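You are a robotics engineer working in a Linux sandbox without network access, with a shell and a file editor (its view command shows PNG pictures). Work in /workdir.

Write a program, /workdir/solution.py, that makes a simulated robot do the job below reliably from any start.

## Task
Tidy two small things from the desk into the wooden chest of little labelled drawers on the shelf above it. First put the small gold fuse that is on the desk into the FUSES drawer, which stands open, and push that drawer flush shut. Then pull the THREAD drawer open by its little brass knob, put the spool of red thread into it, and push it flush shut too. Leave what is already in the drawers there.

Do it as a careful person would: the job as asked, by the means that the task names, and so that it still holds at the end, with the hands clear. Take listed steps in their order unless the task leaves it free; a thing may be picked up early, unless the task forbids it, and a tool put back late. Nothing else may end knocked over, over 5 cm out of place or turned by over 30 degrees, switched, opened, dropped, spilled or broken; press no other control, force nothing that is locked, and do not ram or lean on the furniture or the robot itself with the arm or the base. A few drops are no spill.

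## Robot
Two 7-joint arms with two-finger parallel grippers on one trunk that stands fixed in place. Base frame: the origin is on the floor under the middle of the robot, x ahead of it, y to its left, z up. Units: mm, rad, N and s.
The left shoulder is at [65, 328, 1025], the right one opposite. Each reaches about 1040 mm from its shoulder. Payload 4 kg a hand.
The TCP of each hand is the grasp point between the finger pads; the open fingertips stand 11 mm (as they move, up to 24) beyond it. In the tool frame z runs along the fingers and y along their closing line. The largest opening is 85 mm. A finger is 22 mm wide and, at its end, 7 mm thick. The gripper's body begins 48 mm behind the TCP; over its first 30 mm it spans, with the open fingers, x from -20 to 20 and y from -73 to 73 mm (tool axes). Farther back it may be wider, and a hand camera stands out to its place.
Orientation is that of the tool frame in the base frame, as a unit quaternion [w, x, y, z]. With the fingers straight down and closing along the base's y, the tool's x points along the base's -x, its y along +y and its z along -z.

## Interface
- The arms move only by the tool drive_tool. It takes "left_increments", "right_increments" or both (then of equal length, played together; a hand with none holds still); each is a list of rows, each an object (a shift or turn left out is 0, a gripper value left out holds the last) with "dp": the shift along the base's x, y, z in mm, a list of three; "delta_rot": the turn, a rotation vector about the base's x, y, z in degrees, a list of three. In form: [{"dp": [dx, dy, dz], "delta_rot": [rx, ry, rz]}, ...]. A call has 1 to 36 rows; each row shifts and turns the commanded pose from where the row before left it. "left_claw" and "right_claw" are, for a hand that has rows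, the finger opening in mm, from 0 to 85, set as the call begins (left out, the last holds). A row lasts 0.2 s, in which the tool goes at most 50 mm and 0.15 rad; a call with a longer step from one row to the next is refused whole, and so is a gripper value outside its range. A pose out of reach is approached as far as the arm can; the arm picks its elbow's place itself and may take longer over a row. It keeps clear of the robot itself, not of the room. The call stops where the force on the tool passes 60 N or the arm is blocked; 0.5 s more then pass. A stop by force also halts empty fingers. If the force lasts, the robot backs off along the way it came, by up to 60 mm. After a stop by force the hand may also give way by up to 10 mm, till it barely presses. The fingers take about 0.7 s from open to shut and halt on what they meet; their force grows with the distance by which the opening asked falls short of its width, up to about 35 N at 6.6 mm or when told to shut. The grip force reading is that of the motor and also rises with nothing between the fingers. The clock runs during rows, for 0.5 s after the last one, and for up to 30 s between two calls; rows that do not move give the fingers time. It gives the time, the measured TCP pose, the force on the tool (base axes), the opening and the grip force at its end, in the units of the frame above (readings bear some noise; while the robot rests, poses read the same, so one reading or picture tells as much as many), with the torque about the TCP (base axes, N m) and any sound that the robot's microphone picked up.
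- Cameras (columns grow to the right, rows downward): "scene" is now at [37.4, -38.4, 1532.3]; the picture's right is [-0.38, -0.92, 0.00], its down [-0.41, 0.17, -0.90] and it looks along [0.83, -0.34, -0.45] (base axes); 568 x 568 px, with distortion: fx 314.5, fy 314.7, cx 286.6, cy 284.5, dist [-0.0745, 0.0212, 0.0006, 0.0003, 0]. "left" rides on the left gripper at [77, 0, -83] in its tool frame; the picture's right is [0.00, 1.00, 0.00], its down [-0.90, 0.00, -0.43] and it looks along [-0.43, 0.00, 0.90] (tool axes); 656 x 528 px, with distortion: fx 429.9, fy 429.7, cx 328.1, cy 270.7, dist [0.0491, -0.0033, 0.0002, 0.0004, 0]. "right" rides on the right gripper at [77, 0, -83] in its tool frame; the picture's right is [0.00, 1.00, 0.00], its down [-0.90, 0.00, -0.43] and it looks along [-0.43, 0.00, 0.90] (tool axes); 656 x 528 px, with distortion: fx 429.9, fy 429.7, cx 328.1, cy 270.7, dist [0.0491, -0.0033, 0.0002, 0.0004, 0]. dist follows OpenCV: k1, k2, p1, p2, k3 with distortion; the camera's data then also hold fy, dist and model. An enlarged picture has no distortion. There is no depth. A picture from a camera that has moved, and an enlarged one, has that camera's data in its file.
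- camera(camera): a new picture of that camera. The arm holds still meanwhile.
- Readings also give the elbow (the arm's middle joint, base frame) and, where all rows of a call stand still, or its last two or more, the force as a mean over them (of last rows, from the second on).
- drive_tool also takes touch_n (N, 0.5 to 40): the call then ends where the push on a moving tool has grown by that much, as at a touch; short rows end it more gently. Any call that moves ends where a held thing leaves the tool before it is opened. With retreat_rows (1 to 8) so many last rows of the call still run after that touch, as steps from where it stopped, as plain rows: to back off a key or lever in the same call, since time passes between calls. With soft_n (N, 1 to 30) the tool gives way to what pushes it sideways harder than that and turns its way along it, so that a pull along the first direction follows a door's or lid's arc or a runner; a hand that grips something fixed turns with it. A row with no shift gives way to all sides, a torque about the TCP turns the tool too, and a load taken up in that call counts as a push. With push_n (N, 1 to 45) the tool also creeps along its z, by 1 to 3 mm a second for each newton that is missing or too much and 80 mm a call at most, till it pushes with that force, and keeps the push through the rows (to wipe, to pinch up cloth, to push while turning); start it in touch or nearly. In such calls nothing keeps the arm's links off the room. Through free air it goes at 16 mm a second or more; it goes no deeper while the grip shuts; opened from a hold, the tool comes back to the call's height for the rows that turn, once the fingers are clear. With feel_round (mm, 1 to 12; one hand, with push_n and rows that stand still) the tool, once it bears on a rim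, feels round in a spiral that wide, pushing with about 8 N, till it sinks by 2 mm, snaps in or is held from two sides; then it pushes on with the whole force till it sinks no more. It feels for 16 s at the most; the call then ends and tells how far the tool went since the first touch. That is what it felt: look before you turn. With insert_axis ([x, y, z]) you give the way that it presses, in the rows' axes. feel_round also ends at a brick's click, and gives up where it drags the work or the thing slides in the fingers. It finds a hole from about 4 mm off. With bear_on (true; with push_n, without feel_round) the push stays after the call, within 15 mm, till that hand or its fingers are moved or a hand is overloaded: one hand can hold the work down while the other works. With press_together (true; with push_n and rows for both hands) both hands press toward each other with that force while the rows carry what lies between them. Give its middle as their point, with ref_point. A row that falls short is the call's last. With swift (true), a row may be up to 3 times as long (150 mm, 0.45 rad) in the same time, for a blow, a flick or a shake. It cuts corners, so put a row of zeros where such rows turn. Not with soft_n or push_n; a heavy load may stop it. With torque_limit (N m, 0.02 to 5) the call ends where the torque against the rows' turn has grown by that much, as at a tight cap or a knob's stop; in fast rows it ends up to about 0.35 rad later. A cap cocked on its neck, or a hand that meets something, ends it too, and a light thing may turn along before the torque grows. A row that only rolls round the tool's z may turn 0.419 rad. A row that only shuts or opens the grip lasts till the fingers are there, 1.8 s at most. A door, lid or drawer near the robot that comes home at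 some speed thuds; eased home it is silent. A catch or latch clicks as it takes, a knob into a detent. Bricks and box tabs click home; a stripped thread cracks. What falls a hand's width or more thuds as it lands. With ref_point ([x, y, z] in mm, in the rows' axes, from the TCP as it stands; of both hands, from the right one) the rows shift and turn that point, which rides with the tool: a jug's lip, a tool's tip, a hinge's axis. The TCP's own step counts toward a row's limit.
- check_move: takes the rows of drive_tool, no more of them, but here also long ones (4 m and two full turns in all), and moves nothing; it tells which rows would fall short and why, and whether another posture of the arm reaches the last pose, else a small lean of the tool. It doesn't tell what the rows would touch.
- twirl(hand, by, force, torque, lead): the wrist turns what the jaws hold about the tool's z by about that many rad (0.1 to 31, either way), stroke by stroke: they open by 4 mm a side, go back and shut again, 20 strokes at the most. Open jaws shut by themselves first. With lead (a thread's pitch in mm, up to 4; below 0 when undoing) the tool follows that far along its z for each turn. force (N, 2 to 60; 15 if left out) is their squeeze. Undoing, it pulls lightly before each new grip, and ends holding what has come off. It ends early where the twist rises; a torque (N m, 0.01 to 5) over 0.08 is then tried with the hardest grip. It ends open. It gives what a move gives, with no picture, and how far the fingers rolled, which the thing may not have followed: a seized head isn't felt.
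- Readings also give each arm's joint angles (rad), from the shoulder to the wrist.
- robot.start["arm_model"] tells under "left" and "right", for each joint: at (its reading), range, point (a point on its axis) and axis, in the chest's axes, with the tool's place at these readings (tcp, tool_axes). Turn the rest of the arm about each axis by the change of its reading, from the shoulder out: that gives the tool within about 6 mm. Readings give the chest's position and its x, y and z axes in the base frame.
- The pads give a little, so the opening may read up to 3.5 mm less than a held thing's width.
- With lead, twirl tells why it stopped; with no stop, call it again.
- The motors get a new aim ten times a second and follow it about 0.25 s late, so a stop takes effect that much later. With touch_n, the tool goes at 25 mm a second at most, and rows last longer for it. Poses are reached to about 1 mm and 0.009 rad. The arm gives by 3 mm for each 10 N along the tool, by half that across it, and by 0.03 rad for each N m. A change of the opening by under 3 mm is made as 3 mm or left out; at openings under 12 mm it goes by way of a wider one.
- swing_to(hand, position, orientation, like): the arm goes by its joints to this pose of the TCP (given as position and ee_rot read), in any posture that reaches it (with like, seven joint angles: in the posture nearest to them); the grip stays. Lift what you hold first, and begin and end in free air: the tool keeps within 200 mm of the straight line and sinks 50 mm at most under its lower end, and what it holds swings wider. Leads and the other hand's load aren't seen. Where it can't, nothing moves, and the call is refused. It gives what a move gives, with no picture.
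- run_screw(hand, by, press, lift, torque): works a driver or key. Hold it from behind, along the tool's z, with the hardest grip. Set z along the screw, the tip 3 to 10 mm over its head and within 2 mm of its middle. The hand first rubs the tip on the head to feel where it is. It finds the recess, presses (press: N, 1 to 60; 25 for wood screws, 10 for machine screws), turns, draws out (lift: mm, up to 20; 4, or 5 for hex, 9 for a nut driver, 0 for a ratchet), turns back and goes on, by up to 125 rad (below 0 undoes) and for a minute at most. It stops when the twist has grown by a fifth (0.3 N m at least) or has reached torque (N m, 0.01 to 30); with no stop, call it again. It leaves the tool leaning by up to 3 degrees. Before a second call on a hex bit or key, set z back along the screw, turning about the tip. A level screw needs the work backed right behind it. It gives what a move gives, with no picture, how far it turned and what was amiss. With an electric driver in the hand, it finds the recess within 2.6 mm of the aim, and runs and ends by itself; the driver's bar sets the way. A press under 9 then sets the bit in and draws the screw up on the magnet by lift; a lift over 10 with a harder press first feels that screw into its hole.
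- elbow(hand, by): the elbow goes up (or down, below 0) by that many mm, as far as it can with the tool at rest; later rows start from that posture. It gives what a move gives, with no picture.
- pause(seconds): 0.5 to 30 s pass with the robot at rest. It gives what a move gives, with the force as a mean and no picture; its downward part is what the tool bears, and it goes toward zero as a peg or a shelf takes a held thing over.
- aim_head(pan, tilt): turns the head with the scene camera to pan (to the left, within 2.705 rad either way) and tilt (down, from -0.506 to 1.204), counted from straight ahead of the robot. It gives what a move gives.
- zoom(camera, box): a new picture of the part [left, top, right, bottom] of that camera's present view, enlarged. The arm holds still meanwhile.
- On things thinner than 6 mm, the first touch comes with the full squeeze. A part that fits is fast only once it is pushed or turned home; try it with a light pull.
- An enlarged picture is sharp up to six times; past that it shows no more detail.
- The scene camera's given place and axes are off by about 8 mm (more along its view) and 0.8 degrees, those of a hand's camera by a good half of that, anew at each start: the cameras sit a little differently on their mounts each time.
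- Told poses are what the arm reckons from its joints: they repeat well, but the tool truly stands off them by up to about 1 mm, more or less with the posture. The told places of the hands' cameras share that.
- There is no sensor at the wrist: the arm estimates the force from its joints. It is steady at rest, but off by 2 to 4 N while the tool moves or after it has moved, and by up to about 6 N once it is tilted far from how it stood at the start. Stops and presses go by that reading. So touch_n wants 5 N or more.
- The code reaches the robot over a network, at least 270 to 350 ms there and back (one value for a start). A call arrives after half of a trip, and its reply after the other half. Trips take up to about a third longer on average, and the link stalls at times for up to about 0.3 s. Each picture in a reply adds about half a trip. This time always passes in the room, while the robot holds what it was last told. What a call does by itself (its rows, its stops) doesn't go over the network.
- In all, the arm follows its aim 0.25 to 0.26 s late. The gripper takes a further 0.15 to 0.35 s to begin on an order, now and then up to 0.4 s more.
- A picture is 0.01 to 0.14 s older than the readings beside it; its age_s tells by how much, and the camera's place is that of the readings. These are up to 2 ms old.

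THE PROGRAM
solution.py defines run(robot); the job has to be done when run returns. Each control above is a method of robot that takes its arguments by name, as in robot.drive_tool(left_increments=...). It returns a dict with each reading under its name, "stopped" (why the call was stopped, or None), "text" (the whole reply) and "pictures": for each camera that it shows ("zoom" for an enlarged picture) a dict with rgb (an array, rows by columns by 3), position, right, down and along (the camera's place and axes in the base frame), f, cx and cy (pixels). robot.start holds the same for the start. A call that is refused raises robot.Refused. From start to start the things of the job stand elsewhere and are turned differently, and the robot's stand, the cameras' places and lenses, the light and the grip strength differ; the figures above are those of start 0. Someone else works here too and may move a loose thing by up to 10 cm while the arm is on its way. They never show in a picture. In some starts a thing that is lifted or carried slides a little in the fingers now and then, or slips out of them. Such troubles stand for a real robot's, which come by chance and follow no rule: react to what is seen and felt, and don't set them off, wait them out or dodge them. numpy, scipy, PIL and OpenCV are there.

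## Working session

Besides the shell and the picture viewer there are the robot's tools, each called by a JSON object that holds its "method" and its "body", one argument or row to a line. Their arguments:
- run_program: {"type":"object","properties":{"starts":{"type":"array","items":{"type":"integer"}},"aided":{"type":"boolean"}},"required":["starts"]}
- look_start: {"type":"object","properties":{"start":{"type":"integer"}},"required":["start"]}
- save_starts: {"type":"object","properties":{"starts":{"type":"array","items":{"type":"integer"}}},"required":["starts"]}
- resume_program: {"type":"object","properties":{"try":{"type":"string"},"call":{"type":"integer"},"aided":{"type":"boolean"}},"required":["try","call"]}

Start 0 reads:
time_s: 0.0
left_position: [373.6, 335.4, 1129.4]
left_ee_rot: [0.0, -0.001, 1.0, 0.0]
left_wrist_force: [0.0, 0.0, 0.0]
left_moment: [0.0, 0.0, 0.0]
left_opening: 85.1
left_finger_force: 0.0
left_joint angles: [1.904, -0.579, 1.161, 1.62, 0.538, 1.749, 2.433]
left_elbow: [143.0, 539.9, 1380.0]
right_position: [373.3, -335.1, 1129.7]
right_ee_rot: [-0.001, 0.0, 1.0, 0.002]
right_wrist_force: [0.0, 0.0, 0.0]
right_moment: [0.0, 0.0, 0.0]
right_opening: 85.1
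right_finger_force: 0.1
right_joint angles: [2.039, -0.733, 1.049, 1.616, 0.649, 1.874, 2.239]
right_elbow: [193.2, -573.7, 1341.0]
chest position: [0.0, -0.2, 1024.9]
chest axes: [[1.0, 0.0, 0.0], [0.0, 1.0, 0.0], [0.0, 0.0, 1.0]]
head pan, tilt: [-0.391, 0.463]
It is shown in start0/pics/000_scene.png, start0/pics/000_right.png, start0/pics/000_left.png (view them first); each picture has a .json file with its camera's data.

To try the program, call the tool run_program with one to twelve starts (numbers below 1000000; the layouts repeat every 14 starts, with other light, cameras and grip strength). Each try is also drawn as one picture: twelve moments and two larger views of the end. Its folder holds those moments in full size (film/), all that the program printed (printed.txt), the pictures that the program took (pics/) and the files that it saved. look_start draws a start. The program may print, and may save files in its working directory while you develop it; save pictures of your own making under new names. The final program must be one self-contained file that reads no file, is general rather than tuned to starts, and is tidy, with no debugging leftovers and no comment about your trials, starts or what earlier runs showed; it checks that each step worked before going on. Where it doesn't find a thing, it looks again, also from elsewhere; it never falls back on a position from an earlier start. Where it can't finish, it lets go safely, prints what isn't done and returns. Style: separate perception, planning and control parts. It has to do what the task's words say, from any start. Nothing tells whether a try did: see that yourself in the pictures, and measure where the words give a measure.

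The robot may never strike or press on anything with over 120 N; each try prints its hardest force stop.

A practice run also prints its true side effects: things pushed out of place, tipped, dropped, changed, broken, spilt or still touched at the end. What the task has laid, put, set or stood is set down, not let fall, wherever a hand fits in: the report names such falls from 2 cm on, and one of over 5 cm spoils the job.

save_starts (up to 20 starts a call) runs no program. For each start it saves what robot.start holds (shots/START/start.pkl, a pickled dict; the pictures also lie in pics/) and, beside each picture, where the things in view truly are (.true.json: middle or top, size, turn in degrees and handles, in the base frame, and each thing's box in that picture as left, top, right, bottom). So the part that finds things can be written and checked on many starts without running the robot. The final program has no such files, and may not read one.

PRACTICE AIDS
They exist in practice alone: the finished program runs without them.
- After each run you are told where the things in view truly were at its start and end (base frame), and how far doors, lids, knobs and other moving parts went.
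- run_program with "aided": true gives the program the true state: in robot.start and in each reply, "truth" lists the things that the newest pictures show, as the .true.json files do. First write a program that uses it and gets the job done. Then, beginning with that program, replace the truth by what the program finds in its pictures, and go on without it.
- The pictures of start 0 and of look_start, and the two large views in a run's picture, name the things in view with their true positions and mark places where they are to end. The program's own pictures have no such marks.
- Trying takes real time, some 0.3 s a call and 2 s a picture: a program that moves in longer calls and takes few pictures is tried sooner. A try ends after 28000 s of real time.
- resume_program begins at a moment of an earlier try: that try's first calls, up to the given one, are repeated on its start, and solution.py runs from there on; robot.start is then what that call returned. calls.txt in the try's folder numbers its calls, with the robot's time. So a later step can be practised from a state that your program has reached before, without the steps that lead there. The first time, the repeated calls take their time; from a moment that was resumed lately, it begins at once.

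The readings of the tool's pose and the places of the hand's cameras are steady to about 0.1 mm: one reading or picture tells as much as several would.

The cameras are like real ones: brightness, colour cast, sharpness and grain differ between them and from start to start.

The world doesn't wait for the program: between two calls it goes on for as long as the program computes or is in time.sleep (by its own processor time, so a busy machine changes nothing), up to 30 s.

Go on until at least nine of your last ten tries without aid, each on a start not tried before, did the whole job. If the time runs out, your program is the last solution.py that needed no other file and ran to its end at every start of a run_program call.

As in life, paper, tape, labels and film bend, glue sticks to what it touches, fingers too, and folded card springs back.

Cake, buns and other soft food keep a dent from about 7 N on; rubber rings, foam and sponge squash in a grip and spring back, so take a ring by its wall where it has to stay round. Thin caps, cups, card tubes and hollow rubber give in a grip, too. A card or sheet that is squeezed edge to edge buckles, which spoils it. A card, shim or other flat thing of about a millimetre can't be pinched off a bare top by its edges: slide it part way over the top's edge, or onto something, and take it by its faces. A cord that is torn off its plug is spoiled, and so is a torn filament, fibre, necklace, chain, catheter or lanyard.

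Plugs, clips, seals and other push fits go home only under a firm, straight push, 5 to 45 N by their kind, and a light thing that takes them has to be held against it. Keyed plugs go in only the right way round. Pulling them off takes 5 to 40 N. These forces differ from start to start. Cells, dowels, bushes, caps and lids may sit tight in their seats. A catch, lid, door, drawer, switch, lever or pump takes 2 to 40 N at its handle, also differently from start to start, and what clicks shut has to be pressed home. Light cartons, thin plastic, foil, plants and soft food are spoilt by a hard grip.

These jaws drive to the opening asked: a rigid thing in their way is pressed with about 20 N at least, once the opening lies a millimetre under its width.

```bash
cd /workdir; ls -laR . | head -50; for f in start0/pics/*.json; do echo $f; cat $f; echo; done; nproc; free -g; python3 -V
```

```text
.:
total 16
drwxr-xr-x  4 agent agent 4096 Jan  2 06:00 .
drwxr-xr-x 22 root  root  4096 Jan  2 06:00 ..
drwxr-xr-x  2 agent agent 4096 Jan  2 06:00 pics
drwxr-xr-x  3 agent agent 4096 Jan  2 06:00 start0

./pics:
total 8
drwxr-xr-x 2 agent agent 4096 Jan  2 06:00 .
drwxr-xr-x 4 agent agent 4096 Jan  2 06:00 ..

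./start0:
total 12
drwxr-xr-x 3 agent agent 4096 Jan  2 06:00 .
drwxr-xr-x 4 agent agent 4096 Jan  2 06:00 ..
drwxr-xr-x 2 agent agent 4096 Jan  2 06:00 pics

./start0/pics:
total 1692
drwxr-xr-x 2 agent agent   4096 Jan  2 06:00 .
drwxr-xr-x 3 agent agent   4096 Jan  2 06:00 ..
-rw-r--r-- 1 agent agent    271 Jan  1  1970 000_left.json
-rw-r--r-- 1 agent agent 529706 Jan  1  1970 000_left.png
-rw-r--r-- 1 agent agent    273 Jan  1  1970 000_right.json
-rw-r--r-- 1 agent agent 656143 Jan  1  1970 000_right.png
-rw-r--r-- 1 agent agent    273 Jan  1  1970 000_scene.json
-rw-r--r-- 1 agent agent 516759 Jan  1  1970 000_scene.png
start0/pics/000_left.json
{"position": [297.3, 334.8, 1212.0], "right": [-0.0013, 1.0, 0.0007], "down": [0.9026, 0.0009, 0.4304], "along": [0.4304, 0.0012, -0.9027], "f": 429.9, "cx": 328.1, "cy": 270.7, "fy": 429.7, "dist": [0.0491, -0.0033, 0.0002, 0.0004, 0], "model": "radial", "age_s": 0.052}
start0/pics/000_right.json
{"position": [296.6, -334.5, 1212.8], "right": [-0.0003, 1.0, 0.0033], "down": [0.9037, -0.0012, 0.4281], "along": [0.4281, 0.0031, -0.9037], "f": 429.9, "cx": 328.1, "cy": 270.7, "fy": 429.7, "dist": [0.0491, -0.0033, 0.0002, 0.0004, 0], "model": "radial", "age_s": 0.026}
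start0/pics/000_scene.json
{"position": [37.4, -38.4, 1532.3], "right": [-0.3805, -0.9248, 0.0], "down": [-0.4126, 0.1697, -0.895], "along": [0.8277, -0.3405, -0.4461], "f": 314.5, "cx": 286.6, "cy": 284.5, "fy": 314.7, "dist": [-0.0745, 0.0212, 0.0006, 0.0003, 0], "model": "radial", "age_s": 0.033}
2
               total        used        free      shared  buff/cache   available
Mem:               3           0           3           0           0           3
Swap:              0           0           0
Python 3.13.15
```

View /workdir/start0/pics/000_scene.png

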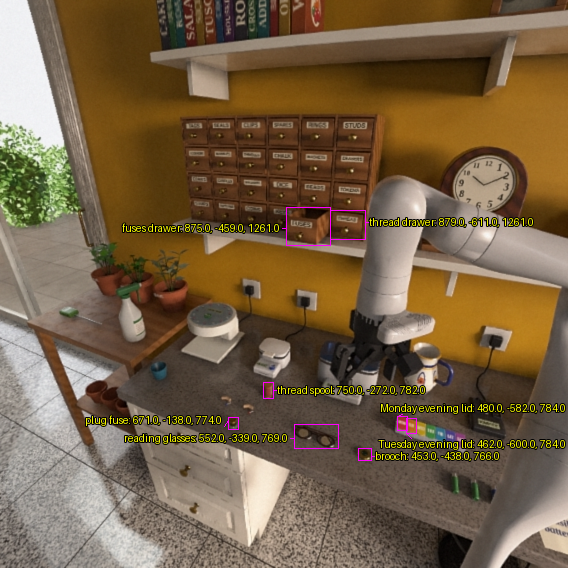

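View /workdir/start0/pics/000_right.png

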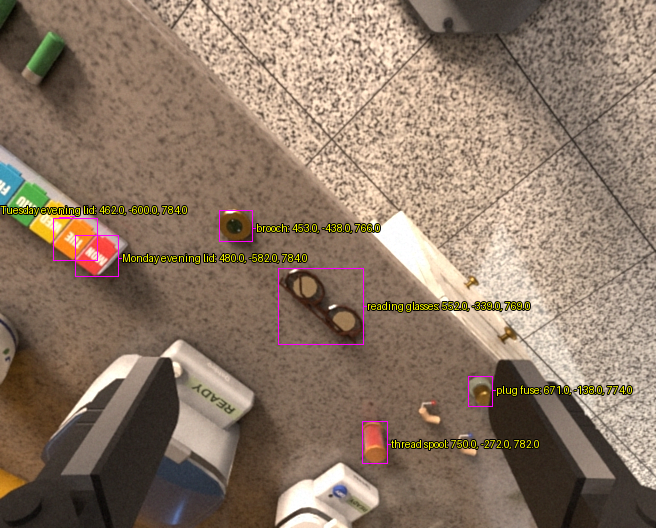

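View /workdir/start0/pics/000_left.png

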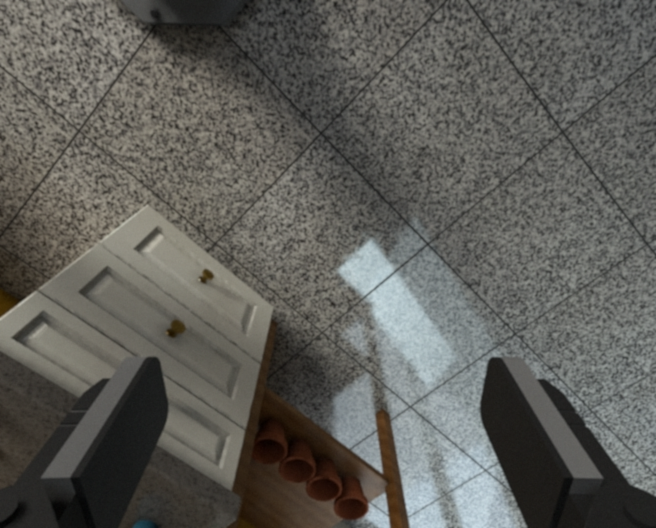

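{"method": "save_starts", "body": {
  "starts": [0,1,2,3,4,5,6,7,8,9,10,11,12,13]
}}

```text
shots/0: start.pkl, pics/000_scene.true.json, pics/000_right.true.json, pics/000_left.true.json
shots/1: start.pkl, pics/000_scene.true.json, pics/000_right.true.json, pics/000_left.true.json
shots/2: start.pkl, pics/000_scene.true.json, pics/000_right.true.json, pics/000_left.true.json
shots/3: start.pkl, pics/000_scene.true.json, pics/000_right.true.json, pics/000_left.true.json
shots/4: start.pkl, pics/000_scene.true.json, pics/000_right.true.json, pics/000_left.true.json
shots/5: start.pkl, pics/000_scene.true.json, pics/000_right.true.json, pics/000_left.true.json
shots/6: start.pkl, pics/000_scene.true.json, pics/000_right.true.json, pics/000_left.true.json
shots/7: start.pkl, pics/000_scene.true.json, pics/000_right.true.json, pics/000_left.true.json
shots/8: start.pkl, pics/000_scene.true.json, pics/000_right.true.json, pics/000_left.true.json
shots/9: start.pkl, pics/000_scene.true.json, pics/000_right.true.json, pics/000_left.true.json
shots/10: start.pkl, pics/000_scene.true.json, pics/000_right.true.json, pics/000_left.true.json
shots/11: start.pkl, pics/000_scene.true.json, pics/000_right.true.json, pics/000_left.true.json
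shots/12: start.pkl, pics/000_scene.true.json, pics/000_right.true.json, pics/000_left.true.json
shots/13: start.pkl, pics/000_scene.true.json, pics/000_right.true.json, pics/000_left.true.json
```

```bash
cd /workdir; ls shots/0 shots/0/pics; cat shots/0/pics/000_scene.true.json; echo; python3 -c "
import pickle
s=pickle.load(open('shots/0/start.pkl','rb'))
for k,v in s.items():
    if k=='pictures':
        for c,p in v.items(): print(c,{a:(b if a!='rgb' else b.shape) for a,b in p.items()})
    else: print(k,repr(v))
"; pip list 2>/dev/null
```

```text
shots/0:
pics
start.pkl

shots/0/pics:
000_left.json
000_left.png
000_left.true.json
000_right.json
000_right.png
000_right.true.json
000_scene.json
000_scene.png
000_scene.true.json
{"time_s": 0.0, "things": [{"name": "plug fuse", "centre": [671.0, -138.0, 774.0], "size": [28.0, 27.0, 28.0], "yaw": 132.0, "tilt": 0, "foot_top_z": [760.0, 788.0], "box": [228, 417, 238, 429]}, {"name": "fuses drawer", "centre": [875.0, -459.0, 1261.0], "handles": [[805.0, -389.0, 1259.0]], "moves": "slides", "axis": [-0.71, 0.71, 0.0], "now": 110.0, "shut_open": [0.0, 115.0], "box": [286, 207, 330, 245]}, {"name": "thread drawer", "centre": [879.0, -611.0, 1261.0], "handles": [[809.0, -541.0, 1259.0]], "moves": "slides", "axis": [-0.71, 0.71, 0.0], "now": 0.0, "shut_open": [0.0, 115.0], "box": [330, 210, 365, 239]}, {"name": "thread spool", "centre": [750.0, -272.0, 782.0], "size": [30.0, 29.0, 44.0], "yaw": -157.0, "tilt": 0, "foot_top_z": [760.0, 804.0], "box": [263, 382, 273, 398]}, {"name": "brooch", "centre": [453.0, -438.0, 766.0], "size": [36.0, 35.0, 11.0], "yaw": -135.0, "tilt": 0, "foot_top_z": [760.0, 771.0], "box": [358, 448, 371, 460]}, {"name": "reading glasses", "centre": [552.0, -339.0, 769.0], "size": [124.0, 40.0, 19.0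], "yaw": -135.0, "tilt": 0, "foot_top_z": [760.0, 779.0], "box": [294, 424, 338, 448]}, {"name": "Monday evening lid", "centre": [480.0, -582.0, 784.0], "handles": [[465.0, -566.0, 783.0]], "moves": "turns", "axis": [0.71, 0.71, 0.0], "pivot": [496.0, -598.0, 783.0], "now": -0.0, "shut_open": [0.0, 125.0], "box": [397, 416, 407, 430]}, {"name": "Tuesday evening lid", "centre": [462.0, -600.0, 784.0], "handles": [[446.0, -585.0, 783.0]], "moves": "turns", "axis": [0.71, 0.71, 0.0], "pivot": [477.0, -616.0, 783.0], "now": -0.0, "shut_open": [0.0, 125.0], "box": [406, 418, 416, 433]}]}
stopped None
text 'time_s: 0.0\nleft_position: [373.6, 335.4, 1129.4]\nleft_ee_rot: [0.0, -0.001, 1.0, 0.0]\nleft_wrist_force: [0.0, 0.0, 0.0]\nleft_moment: [0.0, 0.0, 0.0]\nleft_opening: 85.1\nleft_finger_force: 0.0\nleft_joint angles: [1.904, -0.579, 1.161, 1.62, 0.538, 1.749, 2.433]\nleft_elbow: [143.0, 539.9, 1380.0]\nright_position: [373.3, -335.1, 1129.7]\nright_ee_rot: [-0.001, 0.0, 1.0, 0.002]\nright_wrist_force: [0.0, 0.0, 0.0]\nright_moment: [0.0, 0.0, 0.0]\nright_opening: 85.1\nright_finger_force: 0.1\nright_joint angles: [2.039, -0.733, 1.049, 1.616, 0.649, 1.874, 2.239]\nright_elbow: [193.2, -573.7, 1341.0]\nchest position: [0.0, -0.2, 1024.9]\nchest axes: [[1.0, 0.0, 0.0], [0.0, 1.0, 0.0], [0.0, 0.0, 1.0]]\nhead pan, tilt: [-0.391, 0.463]'
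time_s 0.0
left_position [373.6, 335.4, 1129.4]
left_ee_rot [0.0, -0.001, 1.0, 0.0]
left_wrist_force [0.0, 0.0, 0.0]
left_moment [0.0, 0.0, 0.0]
left_opening 85.1
left_finger_force 0.0
left_joint angles [1.904, -0.579, 1.161, 1.62, 0.538, 1.749, 2.433]
left_elbow [143.0, 539.9, 1380.0]
right_position [373.3, -335.1, 1129.7]
right_ee_rot [-0.001, 0.0, 1.0, 0.002]
right_wrist_force [0.0, 0.0, 0.0]
right_moment [0.0, 0.0, 0.0]
right_opening 85.1
right_finger_force 0.1
right_joint angles [2.039, -0.733, 1.049, 1.616, 0.649, 1.874, 2.239]
right_elbow [193.2, -573.7, 1341.0]
chest position [0.0, -0.2, 1024.9]
chest axes [[1.0, 0.0, 0.0], [0.0, 1.0, 0.0], [0.0, 0.0, 1.0]]
head pan, tilt [-0.391, 0.463]
scene {'position': array([  37.4,  -38.4, 1532.3]), 'right': array([-0.3805, -0.9248,  0.    ]), 'down': array([-0.4126,  0.1697, -0.895 ]), 'along': array([ 0.8277, -0.3405, -0.4461]), 'f': 314.5, 'cx': 286.6, 'cy': 284.5, 'fy': 314.7, 'dist': array([-0.0745,  0.0212,  0.0006,  0.0003,  0.    ]), 'model': 'radial', 'age_s': 0.033, 'rgb': (568, 568, 3)}
right {'position': array([ 296.6, -334.5, 1212.8]), 'right': array([-3.0e-04,  1.0e+00,  3.3e-03]), 'down': array([ 0.9037, -0.0012,  0.4281]), 'along': array([ 0.4281,  0.0031, -0.9037]), 'f': 429.9, 'cx': 328.1, 'cy': 270.7, 'fy': 429.7, 'dist': array([ 0.0491, -0.0033,  0.0002,  0.0004,  0.    ]), 'model': 'radial', 'age_s': 0.026, 'rgb': (528, 656, 3)}
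left {'position': array([ 297.3,  334.8, 1212. ]), 'right': array([-1.3e-03,  1.0e+00,  7.0e-04]), 'down': array([9.026e-01, 9.000e-04, 4.304e-01]), 'along': array([ 0.4304,  0.0012, -0.9027]), 'f': 429.9, 'cx': 328.1, 'cy': 270.7, 'fy': 429.7, 'dist': array([ 0.0491, -0.0033,  0.0002,  0.0004,  0.    ]), 'model': 'radial', 'age_s': 0.052, 'rgb': (528, 656, 3)}
arm_model {'left': {'at': [1.90398, -0.57997, 1.16134, 1.61984, 0.53704, 1.74865, 2.43369], 'range': [[-3.05433, 3.05433], [-2.19911, 2.19911], [-3.05433, 3.05433], [0.03491, 2.53073], [-3.05433, 3.05433], [-2.04204, 2.04204], [-3.05433, 3.05433]], 'point': [[60.0, 330.0, -128.4], [65.1, 328.2, 0.0], [108.8, 435.1, 176.0], [142.5, 540.3, 355.2], [294.5, 403.2, 395.2], [373.6, 335.3, 414.0], [373.6, 335.3, 246.5]], 'axis': [[0.0, 0.0, -1.0], [0.945, -0.327, 0.0], [0.1792, 0.5179, 0.8365], [0.6272, 0.595, -0.5027], [0.7483, -0.6394, 0.1768], [0.6495, 0.7604, 0.0009], [0.0006, 0.0007, -1.0]], 'slides': [False, False, False, False, False, False, False], 'tcp': [373.7, 335.4, 104.5], 'tool_axes': [[-1.0, -0.0011, -0.0006], [-0.0011, 1.0, 0.0007], [0.0006, 0.0007, -1.0]]}, 'right': {'at': [2.03854, -0.73286, 1.04842, 1.616, 0.64926, 1.87413, 2.23926], 'range': [[-3.05433, 3.05433], [-2.19911, 2.19911], [-3.05433, 3.05433], [0.03491, 2.53073], [-3.05433, 3.05433], [-2.04204, 2.04204], [-3.05433, 3.05433]], 'point': [[60.0, -330.0, -128.4], [64.8, -327.6, 0.0], [134.0, -450.3, 156.4], [192.7, -573.7, 316.4], [311.4, -415.6, 382.6], [374.0, -336.2, 414.4], [373.5, -335.5, 247.0]], 'axis': [[0.0, 0.0, 1.0], [-0.8925, -0.451, 0.0], [-0.3017, 0.5971, -0.7433], [-0.7358, 0.3499, 0.5798], [-0.592, -0.748, -0.2999], [-0.7849, 0.6197, 0.0038], [0.0021, -0.0034, 1.0]], 'slides': [False, False, False, False, False, False, False], 'tcp':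 [373.2, -335.1, 104.9], 'tool_axes': [[-1.0, -0.0001, 0.0021], [-0.0001, 1.0, 0.0034], [-0.0021, 0.0034, -1.0]]}}
```

```bash
cd /workdir; python3 -c "
from PIL import Image
for k,(a,b) in enumerate([(0,6),(6,12),(12,14)]):
    W=Image.new('RGB',(568*3,568*2))
    for i,s in enumerate(range(a,b)):
        W.paste(Image.open(f'shots/{s}/pics/000_scene.png'),(568*(i%3),568*(i//3)))
    W.save(f'pics/m{k}.png')
"
```

```text
(no output)
```

View /workdir/pics/m0.png

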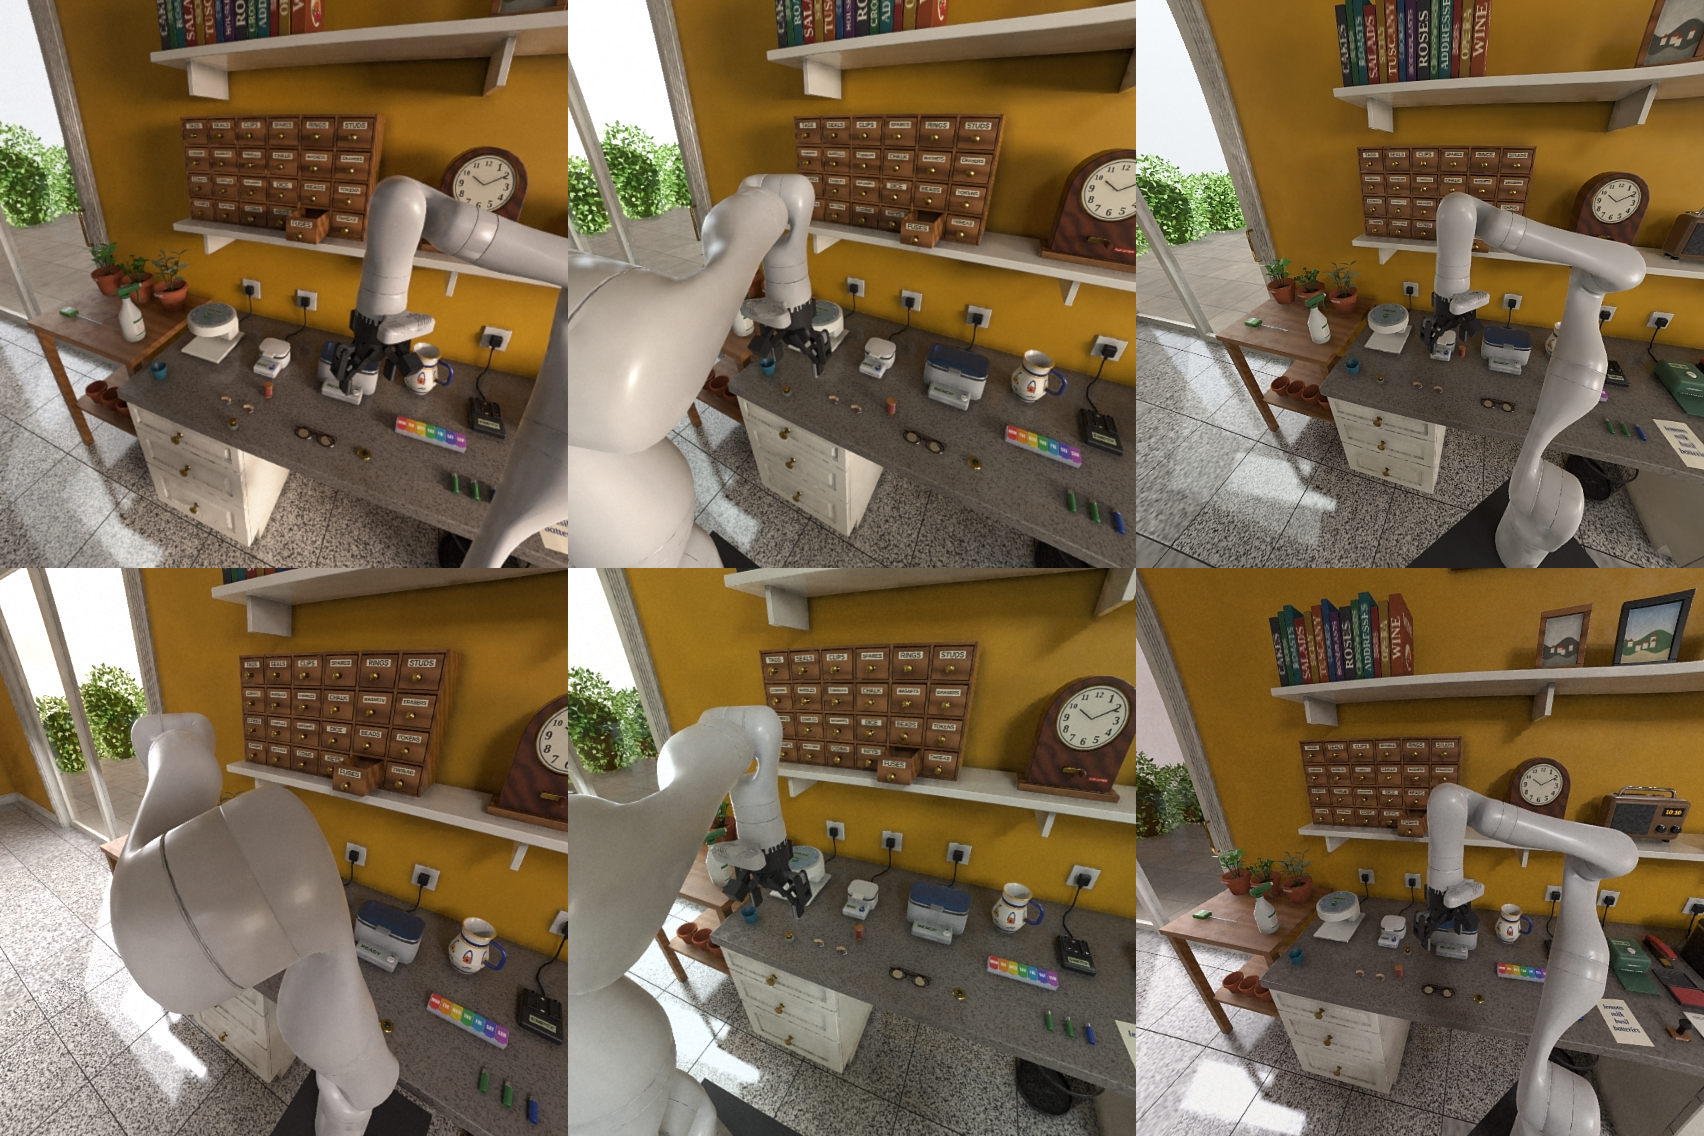

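View /workdir/pics/m1.png

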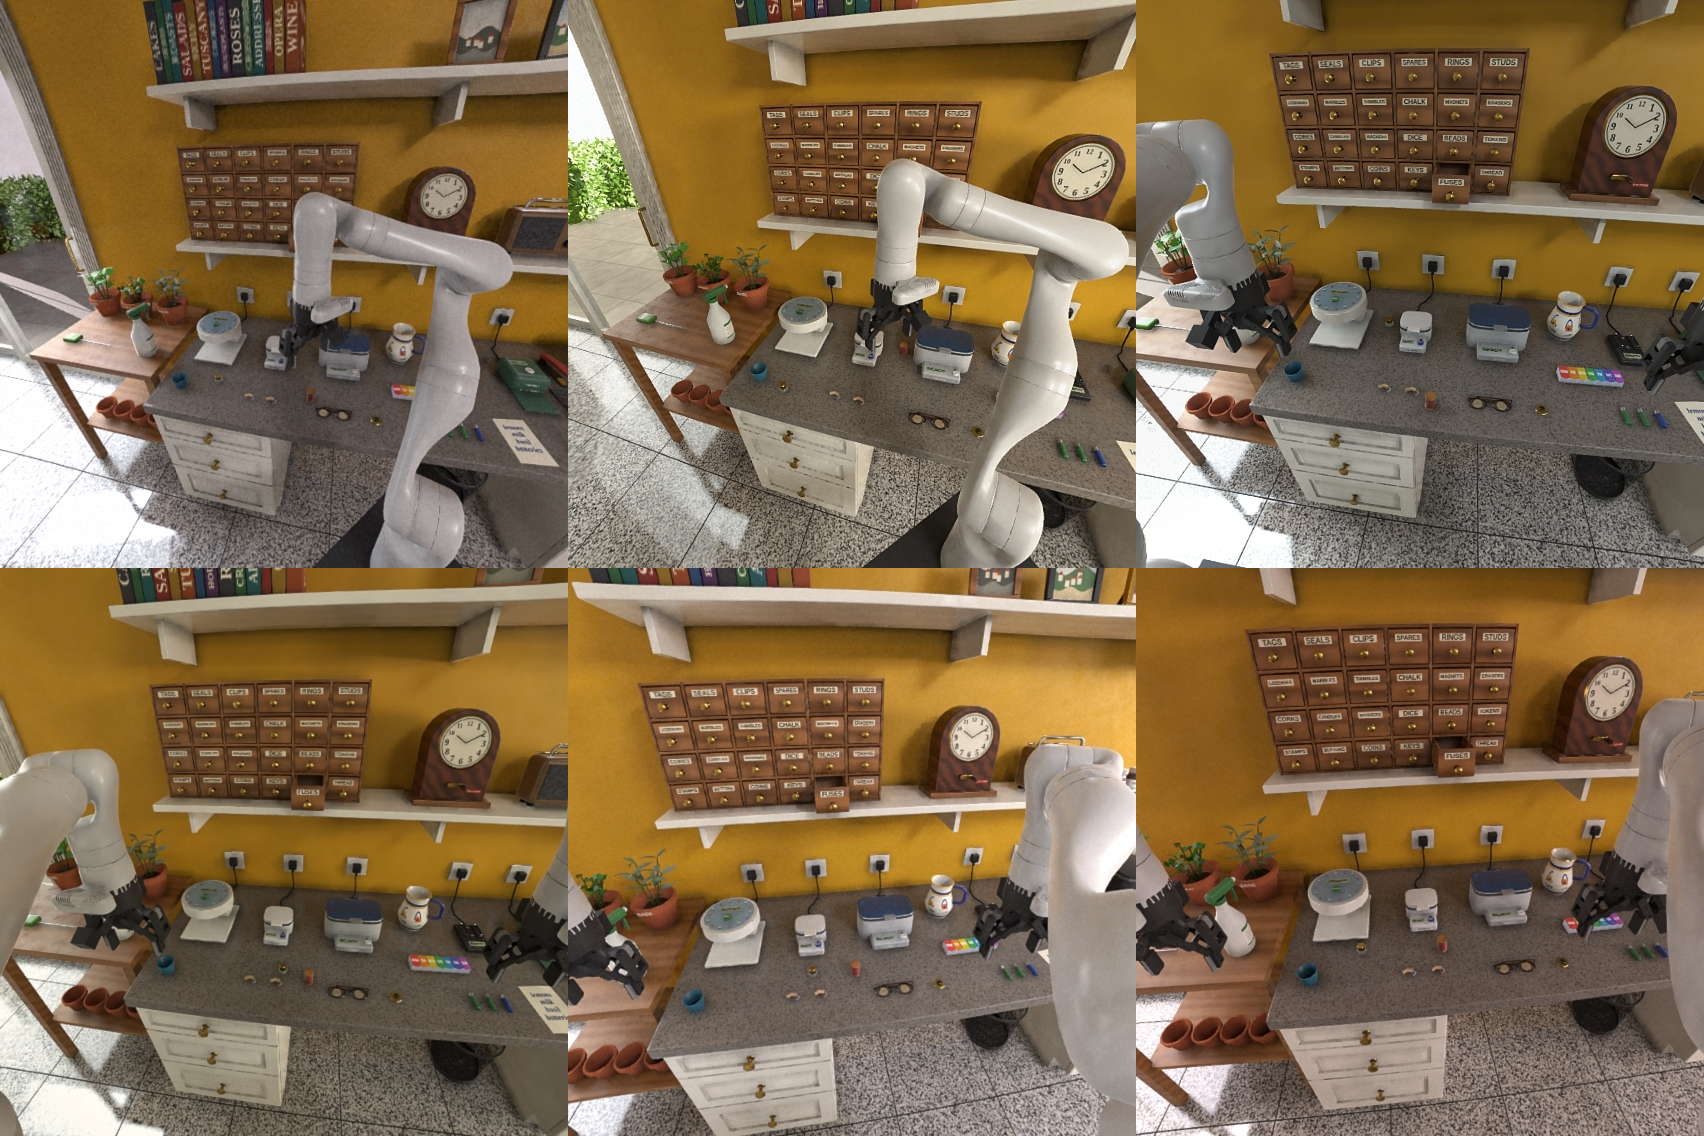

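```bash
cd /workdir; python3 -c "
import json,pickle,numpy as np
for s in range(14):
    st=pickle.load(open(f'shots/{s}/start.pkl','rb'))
    T={}
    for c in ['scene','left','right']:
        for t in json.load(open(f'shots/{s}/pics/000_{c}.true.json'))['things']: T[t['name']]=t
    print(s, st['head pan, tilt'], st['left_position'],st['right_position'],st['chest position'], st['pictures']['scene']['f'],st['pictures']['right']['f'])
    for n,t in T.items():
        if 'drawer' in n: print('   ',n,t['centre'],t['handles'],t['axis'],t['now'],t['shut_open'])
        elif 'lid' not in n: print('   ',n,t['centre'],t.get('size'),t.get('yaw'),t.get('tilt'),t.get('foot_top_z'))
"
```

```text
0 [-0.391, 0.463] [373.6, 335.4, 1129.4] [373.3, -335.1, 1129.7] [0.0, -0.2, 1024.9] 314.5 429.9
    plug fuse [671.0, -138.0, 774.0] [28.0, 27.0, 28.0] 132.0 0 [760.0, 788.0]
    fuses drawer [875.0, -459.0, 1261.0] [[805.0, -389.0, 1259.0]] [-0.71, 0.71, 0.0] 110.0 [0.0, 115.0]
    thread drawer [879.0, -611.0, 1261.0] [[809.0, -541.0, 1259.0]] [-0.71, 0.71, 0.0] 0.0 [0.0, 115.0]
    thread spool [750.0, -272.0, 782.0] [30.0, 29.0, 44.0] -157.0 0 [760.0, 804.0]
    brooch [453.0, -438.0, 766.0] [36.0, 35.0, 11.0] -135.0 0 [760.0, 771.0]
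    reading glasses [552.0, -339.0, 769.0] [124.0, 40.0, 19.0] -135.0 0 [760.0, 779.0]
1 [0.471, 0.489] [373.6, 335.7, 1129.5] [373.6, -335.0, 1129.4] [-0.0, 0.0, 1024.8] 296.8 429.9
    plug fuse [548.0, 547.0, 774.0] [28.0, 27.0, 28.0] -142.0 0 [760.0, 788.0]
    fuses drawer [894.0, 244.0, 1261.0] [[795.0, 244.0, 1259.0]] [-1.0, 0.0, 0.0] 110.0 [0.0, 115.0]
    thread drawer [1004.0, 139.0, 1261.0] [[904.0, 139.0, 1259.0]] [-1.0, 0.0, 0.0] 0.0 [0.0, 115.0]
    thread spool [641.0, 221.0, 782.0] [30.0, 29.0, 44.0] 42.0 0 [760.0, 804.0]
    rechargeable battery [580.0, -263.0, 766.0] [14.0, 50.0, 14.0] -90.0 22 [757.0, 776.0]
    right hearing aid [596.0, 321.0, 765.0] [33.0, 33.0, 14.0] -90.0 0 [758.0, 772.0]
    left hearing aid [596.0, 401.0, 765.0] [33.0, 33.0, 14.0] -90.0 0 [758.0, 772.0]
    shopping list [580.0, -480.0, 761.0] None None None None
2 [-0.545, 0.504] [373.4, 335.2, 1129.0] [373.4, -335.6, 1129.3] [-0.1, -0.0, 1024.8] 240.1 429.9
    plug fuse [652.0, -239.0, 774.0] [28.0, 27.0, 28.0] 13.0 0 [760.0, 788.0]
    fuses drawer [663.0, -672.0, 1261.0] [[593.0, -601.0, 1259.0]] [-0.71, 0.71, 0.0] 110.0 [0.0, 115.0]
    thread spool [602.0, -600.0, 782.0] [30.0, 29.0, 44.0] -162.0 0 [760.0, 804.0]
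    right hearing aid [507.0, -406.0, 765.0] [33.0, 33.0, 14.0] -135.0 0 [758.0, 772.0]
    left hearing aid [563.0, -350.0, 765.0] [33.0, 33.0, 14.0] -135.0 0 [758.0, 772.0]
    reading glasses [339.0, -552.0, 769.0] [124.0, 40.0, 19.0] -135.0 0 [760.0, 779.0]
3 [-0.944, 0.536] [373.1, 335.3, 1129.0] [373.6, -335.1, 1129.5] [-0.0, -0.0, 1024.7] 311.7 429.9
    plug fuse [691.0, -507.0, 774.0] [28.0, 27.0, 28.0] -16.0 0 [760.0, 788.0]
    fuses drawer [344.0, -894.0, 1261.0] [[344.0, -794.0, 1259.0]] [0.0, 1.0, 0.0] 110.0 [0.0, 115.0]
    thread drawer [239.0, -1004.0, 1261.0] [[239.0, -904.0, 1259.0]] [0.0, 1.0, 0.0] 0.0 [0.0, 115.0]
4 [0.403, 0.557] [373.4, 335.6, 1129.7] [373.5, -334.7, 1129.4] [0.1, 0.1, 1024.8] 299.3 429.9
    plug fuse [575.0, 494.0, 774.0] [28.0, 27.0, 28.0] 111.0 0 [760.0, 788.0]
    fuses drawer [894.0, 244.0, 1261.0] [[795.0, 244.0, 1259.0]] [-1.0, 0.0, 0.0] 110.0 [0.0, 115.0]
    thread drawer [1004.0, 139.0, 1261.0] [[904.0, 139.0, 1259.0]] [-1.0, 0.0, 0.0] 0.0 [0.0, 115.0]
    thread spool [672.0, 289.0, 782.0] [30.0, 29.0, 44.0] 169.0 0 [760.0, 804.0]
    rechargeable battery [580.0, -263.0, 766.0] [14.0, 50.0, 14.0] -90.0 22 [757.0, 776.0]
    right hearing aid [596.0, 321.0, 765.0] [33.0, 33.0, 14.0] -90.0 0 [758.0, 772.0]
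    left hearing aid [596.0, 401.0, 765.0] [33.0, 33.0, 14.0] -90.0 0 [758.0, 772.0]
    shopping list [580.0, -480.0, 761.0] None None None None
5 [-0.588, 0.4] [373.4, 335.3, 1129.1] [373.4, -335.3, 1129.4] [0.1, 0.0, 1024.7] 245.8 429.9
    plug fuse [692.0, -412.0, 774.0] [28.0, 27.0, 28.0] -87.0 0 [760.0, 788.0]
    fuses drawer [805.0, -530.0, 1261.0] [[734.0, -460.0, 1259.0]] [-0.71, 0.71, 0.0] 110.0 [0.0, 115.0]
    thread spool [618.0, -332.0, 782.0] [30.0, 29.0, 44.0] 88.0 0 [760.0, 804.0]
    reading glasses [481.0, -410.0, 769.0] [124.0, 40.0, 19.0] -135.0 0 [760.0, 779.0]
    brooch [382.0, -509.0, 766.0] [36.0, 35.0, 11.0] -135.0 0 [760.0, 771.0]
6 [-0.597, 0.454] [373.4, 335.2, 1129.0] [373.3, -335.4, 1129.3] [-0.2, -0.1, 1024.9] 258.6 429.9
    plug fuse [769.0, -220.0, 774.0] [28.0, 27.0, 28.0] -30.0 0 [760.0, 788.0]
    fuses drawer [734.0, -601.0, 1261.0] [[664.0, -531.0, 1259.0]] [-0.71, 0.71, 0.0] 110.0 [0.0, 115.0]
    thread drawer [737.0, -753.0, 1261.0] [[667.0, -683.0, 1259.0]] [-0.71, 0.71, 0.0] 0.0 [0.0, 115.0]
    thread spool [503.0, -459.0, 782.0] [30.0, 29.0, 44.0] -33.0 0 [760.0, 804.0]
    reading glasses [410.0, -481.0, 769.0] [124.0, 40.0, 19.0] -135.0 0 [760.0, 779.0]
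    right hearing aid [577.0, -336.0, 765.0] [33.0, 33.0, 14.0] -135.0 0 [758.0, 772.0]
    brooch [311.0, -580.0, 766.0] [36.0, 35.0, 11.0] -135.0 0 [760.0, 771.0]
7 [-0.52, 0.545] [373.9, 336.0, 1129.1] [373.7, -335.4, 1129.2] [-0.0, -0.0, 1024.7] 280.7 429.9
    plug fuse [665.0, -146.0, 774.0] [28.0, 27.0, 28.0] -124.0 0 [760.0, 788.0]
    fuses drawer [663.0, -601.0, 1261.0] [[593.0, -531.0, 1259.0]] [-0.71, 0.71, 0.0] 110.0 [0.0, 115.0]
    thread drawer [667.0, -753.0, 1261.0] [[596.0, -683.0, 1259.0]] [-0.71, 0.71, 0.0] 0.0 [0.0, 115.0]
    thread spool [602.0, -592.0, 782.0] [30.0, 29.0, 44.0] 44.0 0 [760.0, 804.0]
    right hearing aid [507.0, -336.0, 765.0] [33.0, 33.0, 14.0] -135.0 0 [758.0, 772.0]
    reading glasses [339.0, -481.0, 769.0] [124.0, 40.0, 19.0] -135.0 0 [760.0, 779.0]
    left hearing aid [563.0, -279.0, 765.0] [33.0, 33.0, 14.0] -135.0 0 [758.0, 772.0]
    hearing aid dryer dry key [621.0, -458.0, 791.0] None None None None
8 [0.145, 0.579] [373.3, 335.4, 1129.4] [374.2, -334.8, 1129.2] [0.1, -0.1, 1024.8] 312.8 429.9
    plug fuse [872.0, 242.0, 774.0] [28.0, 27.0, 28.0] 72.0 0 [760.0, 788.0]
    fuses drawer [894.0, 44.0, 1261.0] [[795.0, 44.0, 1259.0]] [-1.0, 0.0, 0.0] 110.0 [0.0, 115.0]
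    thread drawer [1004.0, -61.0, 1261.0] [[904.0, -61.0, 1259.0]] [-1.0, 0.0, 0.0] 0.0 [0.0, 115.0]
    thread spool [558.0, 60.0, 782.0] [30.0, 29.0, 44.0] -124.0 0 [760.0, 804.0]
    brooch [580.0, -240.0, 766.0] [36.0, 35.0, 11.0] -90.0 0 [760.0, 771.0]
    rechargeable battery [580.0, -463.0, 766.0] [14.0, 50.0, 14.0] -90.0 22 [757.0, 776.0]
    pill cup [600.0, 470.0, 780.0] [54.0, 54.0, 41.0] -90.0 0 [760.0, 801.0]
9 [0.124, 0.489] [373.2, 336.0, 1129.3] [373.7, -335.1, 1129.5] [0.0, -0.1, 1024.6] 285.9 429.9
    plug fuse [641.0, 100.0, 774.0] [28.0, 27.0, 28.0] -98.0 0 [760.0, 788.0]
    fuses drawer [894.0, 44.0, 1261.0] [[795.0, 44.0, 1259.0]] [-1.0, 0.0, 0.0] 110.0 [0.0, 115.0]
    thread drawer [1004.0, -61.0, 1261.0] [[904.0, -61.0, 1259.0]] [-1.0, 0.0, 0.0] 0.0 [0.0, 115.0]
    thread spool [611.0, 17.0, 782.0] [30.0, 29.0, 44.0] 112.0 0 [760.0, 804.0]
    brooch [580.0, -240.0, 766.0] [36.0, 35.0, 11.0] -90.0 0 [760.0, 771.0]
    rechargeable battery [580.0, -463.0, 766.0] [14.0, 50.0, 14.0] -90.0 22 [757.0, 776.0]
    pill cup [600.0, 470.0, 780.0] [54.0, 54.0, 41.0] -90.0 0 [760.0, 801.0]
10 [-0.143, 0.497] [373.9, 335.9, 1129.9] [373.3, -335.2, 1129.3] [-0.2, 0.0, 1024.8] 289.4 429.9
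    plug fuse [671.0, 37.0, 774.0] [28.0, 27.0, 28.0] -146.0 0 [760.0, 788.0]
    fuses drawer [894.0, -56.0, 1261.0] [[795.0, -56.0, 1259.0]] [-1.0, 0.0, 0.0] 110.0 [0.0, 115.0]
    thread drawer [1004.0, -161.0, 1261.0] [[904.0, -161.0, 1259.0]] [-1.0, 0.0, 0.0] 0.0 [0.0, 115.0]
    thread spool [657.0, -95.0, 782.0] [30.0, 29.0, 44.0] 131.0 0 [760.0, 804.0]
    pill cup [600.0, 370.0, 780.0] [54.0, 54.0, 41.0] -90.0 0 [760.0, 801.0]
    brooch [580.0, -340.0, 766.0] [36.0, 35.0, 11.0] -90.0 0 [760.0, 771.0]
    reading glasses [580.0, -200.0, 769.0] [124.0, 40.0, 19.0] -90.0 0 [760.0, 779.0]
11 [-0.084, 0.567] [372.8, 335.0, 1128.8] [373.9, -336.2, 1129.3] [0.1, 0.0, 1025.0] 317.6 429.9
    plug fuse [686.0, 132.0, 774.0] [28.0, 27.0, 28.0] 57.0 0 [760.0, 788.0]
    fuses drawer [894.0, -156.0, 1261.0] [[795.0, -156.0, 1259.0]] [-1.0, 0.0, 0.0] 110.0 [0.0, 115.0]
    thread drawer [1004.0, -261.0, 1261.0] [[904.0, -261.0, 1259.0]] [-1.0, 0.0, 0.0] 0.0 [0.0, 115.0]
    thread spool [672.0, -106.0, 782.0] [30.0, 29.0, 44.0] -4.0 0 [760.0, 804.0]
    reading glasses [580.0, -300.0, 769.0] [124.0, 40.0, 19.0] -90.0 0 [760.0, 779.0]
    pill cup [600.0, 270.0, 780.0] [54.0, 54.0, 41.0] -90.0 0 [760.0, 801.0]
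    plant mister trigger [743.0, 464.0, 964.0] None None None None
    brooch [580.0, -440.0, 766.0] [36.0, 35.0, 11.0] -90.0 0 [760.0, 771.0]
    plant mister [712.0, 476.0, 908.0] [80.0, 105.0, 216.0] 70.0 0 [800.0, 1016.0]
12 [0.463, 0.553] [373.1, 336.2, 1129.6] [373.5, -335.7, 1129.5] [-0.1, 0.0, 1024.8] 244.2 429.9
    plug fuse [694.0, 429.0, 774.0] [28.0, 27.0, 28.0] 100.0 0 [760.0, 788.0]
    fuses drawer [894.0, 244.0, 1261.0] [[795.0, 244.0, 1259.0]] [-1.0, 0.0, 0.0] 110.0 [0.0, 115.0]
    thread drawer [1004.0, 139.0, 1261.0] [[904.0, 139.0, 1259.0]] [-1.0, 0.0, 0.0] 0.0 [0.0, 115.0]
    thread spool [711.0, 282.0, 782.0] [30.0, 29.0, 44.0] -93.0 0 [760.0, 804.0]
    rechargeable battery [580.0, -263.0, 766.0] [14.0, 50.0, 14.0] -90.0 22 [757.0, 776.0]
    right hearing aid [596.0, 321.0, 765.0] [33.0, 33.0, 14.0] -90.0 0 [758.0, 772.0]
    left hearing aid [596.0, 401.0, 765.0] [33.0, 33.0, 14.0] -90.0 0 [758.0, 772.0]
    shopping list [580.0, -480.0, 761.0] None None None None
13 [0.215, 0.553] [373.1, 335.9, 1129.6] [373.9, -334.4, 1130.0] [-0.1, 0.1, 1024.8] 260.0 429.9
    plug fuse [769.0, 462.0, 774.0] [28.0, 27.0, 28.0] -61.0 0 [760.0, 788.0]
    fuses drawer [894.0, 244.0, 1261.0] [[795.0, 244.0, 1259.0]] [-1.0, 0.0, 0.0] 110.0 [0.0, 115.0]
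    thread drawer [1004.0, 139.0, 1261.0] [[904.0, 139.0, 1259.0]] [-1.0, 0.0, 0.0] 0.0 [0.0, 115.0]
    thread spool [714.0, 315.0, 782.0] [30.0, 29.0, 44.0] -5.0 0 [760.0, 804.0]
    rechargeable battery [580.0, -263.0, 766.0] [14.0, 50.0, 14.0] -90.0 22 [757.0, 776.0]
    right hearing aid [596.0, 321.0, 765.0] [33.0, 33.0, 14.0] -90.0 0 [758.0, 772.0]
    left hearing aid [596.0, 401.0, 765.0] [33.0, 33.0, 14.0] -90.0 0 [758.0, 772.0]
    shopping list [580.0, -480.0, 761.0] None None None None
```

```bash
cd /workdir; mkdir -p dev; cat > dev/common.py <<'E'
import json,pickle,numpy as np
def truth(s):
    T={}
    for c in ['scene','left','right']:
        for t in json.load(open(f'/workdir/shots/{s}/pics/000_{c}.true.json'))['things']: T[t['name']]=t
    return T
def start(s): return pickle.load(open(f'/workdir/shots/{s}/start.pkl','rb'))
def frame(s):
    """origin: shut FUSES knob (z=0), u into wall, v left"""
    t=truth(s)['fuses drawer']; a=np.array(t['axis']); a/=np.linalg.norm(a)
    o=np.array(t['handles'][0])-a*t['now']; o[2]=0
    u=-a; v=np.cross([0,0,1],u)
    return o,np.c_[u,v,[0,0,1]]
E
cd dev; python3 -c "
from common import *
np.set_printoptions(precision=0,suppress=True)
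allT={}
for s in range(14):
    o,R=frame(s);T=truth(s)
    f=lambda p:R.T@(np.array(p)-o)
    print(s,'base',f([0,0,0])[:2],'yaw',round(np.degrees(np.arctan2(R[0,1],R[0,0]))),'Lsh',f([65,328,0])[:2],'Rsh',f([65,-328,0])[:2],'fuse',f(T['plug fuse']['centre'])[:2],'spool',f(T['thread spool']['centre'])[:2] if 'thread spool' in T else None)
    for n,t in T.items(): allT[n]=(f(t['centre']),t.get('size'))
for n,t in allT.items(): print(n,t)
"; python3 -c "
import cv2,scipy,PIL,numpy; print(cv2.__version__,scipy.__version__,PIL.__version__,numpy.__version__)
from PIL import features; print(features.check('freetype2'))
import matplotlib"
```

```text
0 base [-954. -294.] yaw 45 Lsh [-1140.   -16.] Rsh [-676. -480.] fuse [-382.   83.] spool [-232.   44.]
1 base [-905. -244.] yaw 0 Lsh [-840.   84.] Rsh [-840. -572.] fuse [-357.  303.] spool [-264.  -23.]
2 base [-954.    6.] yaw 45 Lsh [-1140.   284.] Rsh [-676. -180.] fuse [-324.  298.] spool [-104.    7.]
3 base [-904. -344.] yaw 90 Lsh [-1232.  -279.] Rsh [-576. -279.] fuse [-397.  347.] spool None
4 base [-905. -244.] yaw 0 Lsh [-840.   84.] Rsh [-840. -572.] fuse [-330.  250.] spool [-233.   45.]
5 base [-954. -194.] yaw 45 Lsh [-1140.    84.] Rsh [-676. -380.] fuse [-174.    4.] spool [-283.    8.]
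6 base [-955.  -94.] yaw 45 Lsh [-1141.   184.] Rsh [-677. -280.] fuse [-256.  294.] spool [-275.  -63.]
7 base [-905.  -44.] yaw 45 Lsh [-1091.   234.] Rsh [-627. -230.] fuse [-331.  323.] spool [-61. -37.]
8 base [-905.  -44.] yaw 0 Lsh [-840.  284.] Rsh [-840. -372.] fuse [-33. 198.] spool [-347.   16.]
9 base [-905.  -44.] yaw 0 Lsh [-840.  284.] Rsh [-840. -372.] fuse [-264.   56.] spool [-294.  -27.]
10 base [-905.   56.] yaw 0 Lsh [-840.  384.] Rsh [-840. -272.] fuse [-234.   93.] spool [-248.  -39.]
11 base [-905.  156.] yaw 0 Lsh [-840.  484.] Rsh [-840. -172.] fuse [-219.  288.] spool [-233.   50.]
12 base [-905. -244.] yaw 0 Lsh [-840.   84.] Rsh [-840. -572.] fuse [-211.  185.] spool [-194.   38.]
13 base [-905. -244.] yaw 0 Lsh [-840.   84.] Rsh [-840. -572.] fuse [-136.  218.] spool [-191.   71.]
plug fuse (array([-136.,  218.,  774.]), [28.0, 27.0, 28.0])
fuses drawer (array([ -11.,    0., 1261.]), None)
thread drawer (array([  99., -105., 1261.]), None)
thread spool (array([-191.,   71.,  782.]), [30.0, 29.0, 44.0])
brooch (array([-325., -284.,  766.]), [36.0, 35.0, 11.0])
reading glasses (array([-325., -144.,  769.]), [124.0, 40.0, 19.0])
Monday evening lid (array([-203., -366.,  784.]), None)
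Tuesday evening lid (array([-203., -392.,  784.]), None)
rechargeable battery (array([-325., -507.,  766.]), [14.0, 50.0, 14.0])
right hearing aid (array([-309.,   77.,  765.]), [33.0, 33.0, 14.0])
left hearing aid (array([-309.,  157.,  765.]), [33.0, 33.0, 14.0])
shopping list (array([-325., -724.,  761.]), None)
hearing aid dryer dry key (array([-142.,   71.,  791.]), None)
pill cup (array([-305.,  426.,  780.]), [54.0, 54.0, 41.0])
plant mister trigger (array([-162.,  620.,  964.]), None)
plant mister (array([-193.,  632.,  908.]), [80.0, 105.0, 216.0])
4.12.0 1.16.1 12.3.0 2.3.5
TrueTraceback (most recent call last):
  File "<string>", line 4, in <module>
    import matplotlib
ModuleNotFoundError: No module named 'matplotlib'
```

```bash
cd /workdir; cat > solution.py <<'E'
import numpy as np
def run(robot):
    print([a for a in dir(robot) if not a.startswith('_')])
    print(robot.start.get('truth'))
    r=robot.zoom(camera='scene',box=[130,40,400,215])
    print(r['text']); print({k:v for k,v in r['pictures']['zoom'].items() if k!='rgb'}, r['pictures']['zoom']['rgb'].shape)
    r=robot.zoom(camera='scene',box=[280,135,375,230])
    print({k:v for k,v in r['pictures']['zoom'].items() if k!='rgb'}, r['pictures']['zoom']['rgb'].shape)
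    r=robot.zoom(camera='scene',box=[205,275,300,370])
    r=robot.zoom(camera='scene',box=[225,350,320,445])
    r=robot.zoom(camera='scene',box=[0,200,200,400])
    r=robot.camera(camera='left')
    print(r['text'], r.keys())
    r=robot.drive_tool(left_increments=[{'dp':[0,0,10]}]*3,left_claw=30)
    print(r['text'], r.keys(), r['pictures'].keys())
    r=robot.check_move(left_increments=[{'dp':[700,0,10]}]*1)
    print(r)
    r=robot.aim_head(pan=0.7,tilt=0.7)
    print(r['text'], r['pictures'].keys())
    r=robot.pause(seconds=1)
    print(r['text'])
E
```

```text
(no output)
```

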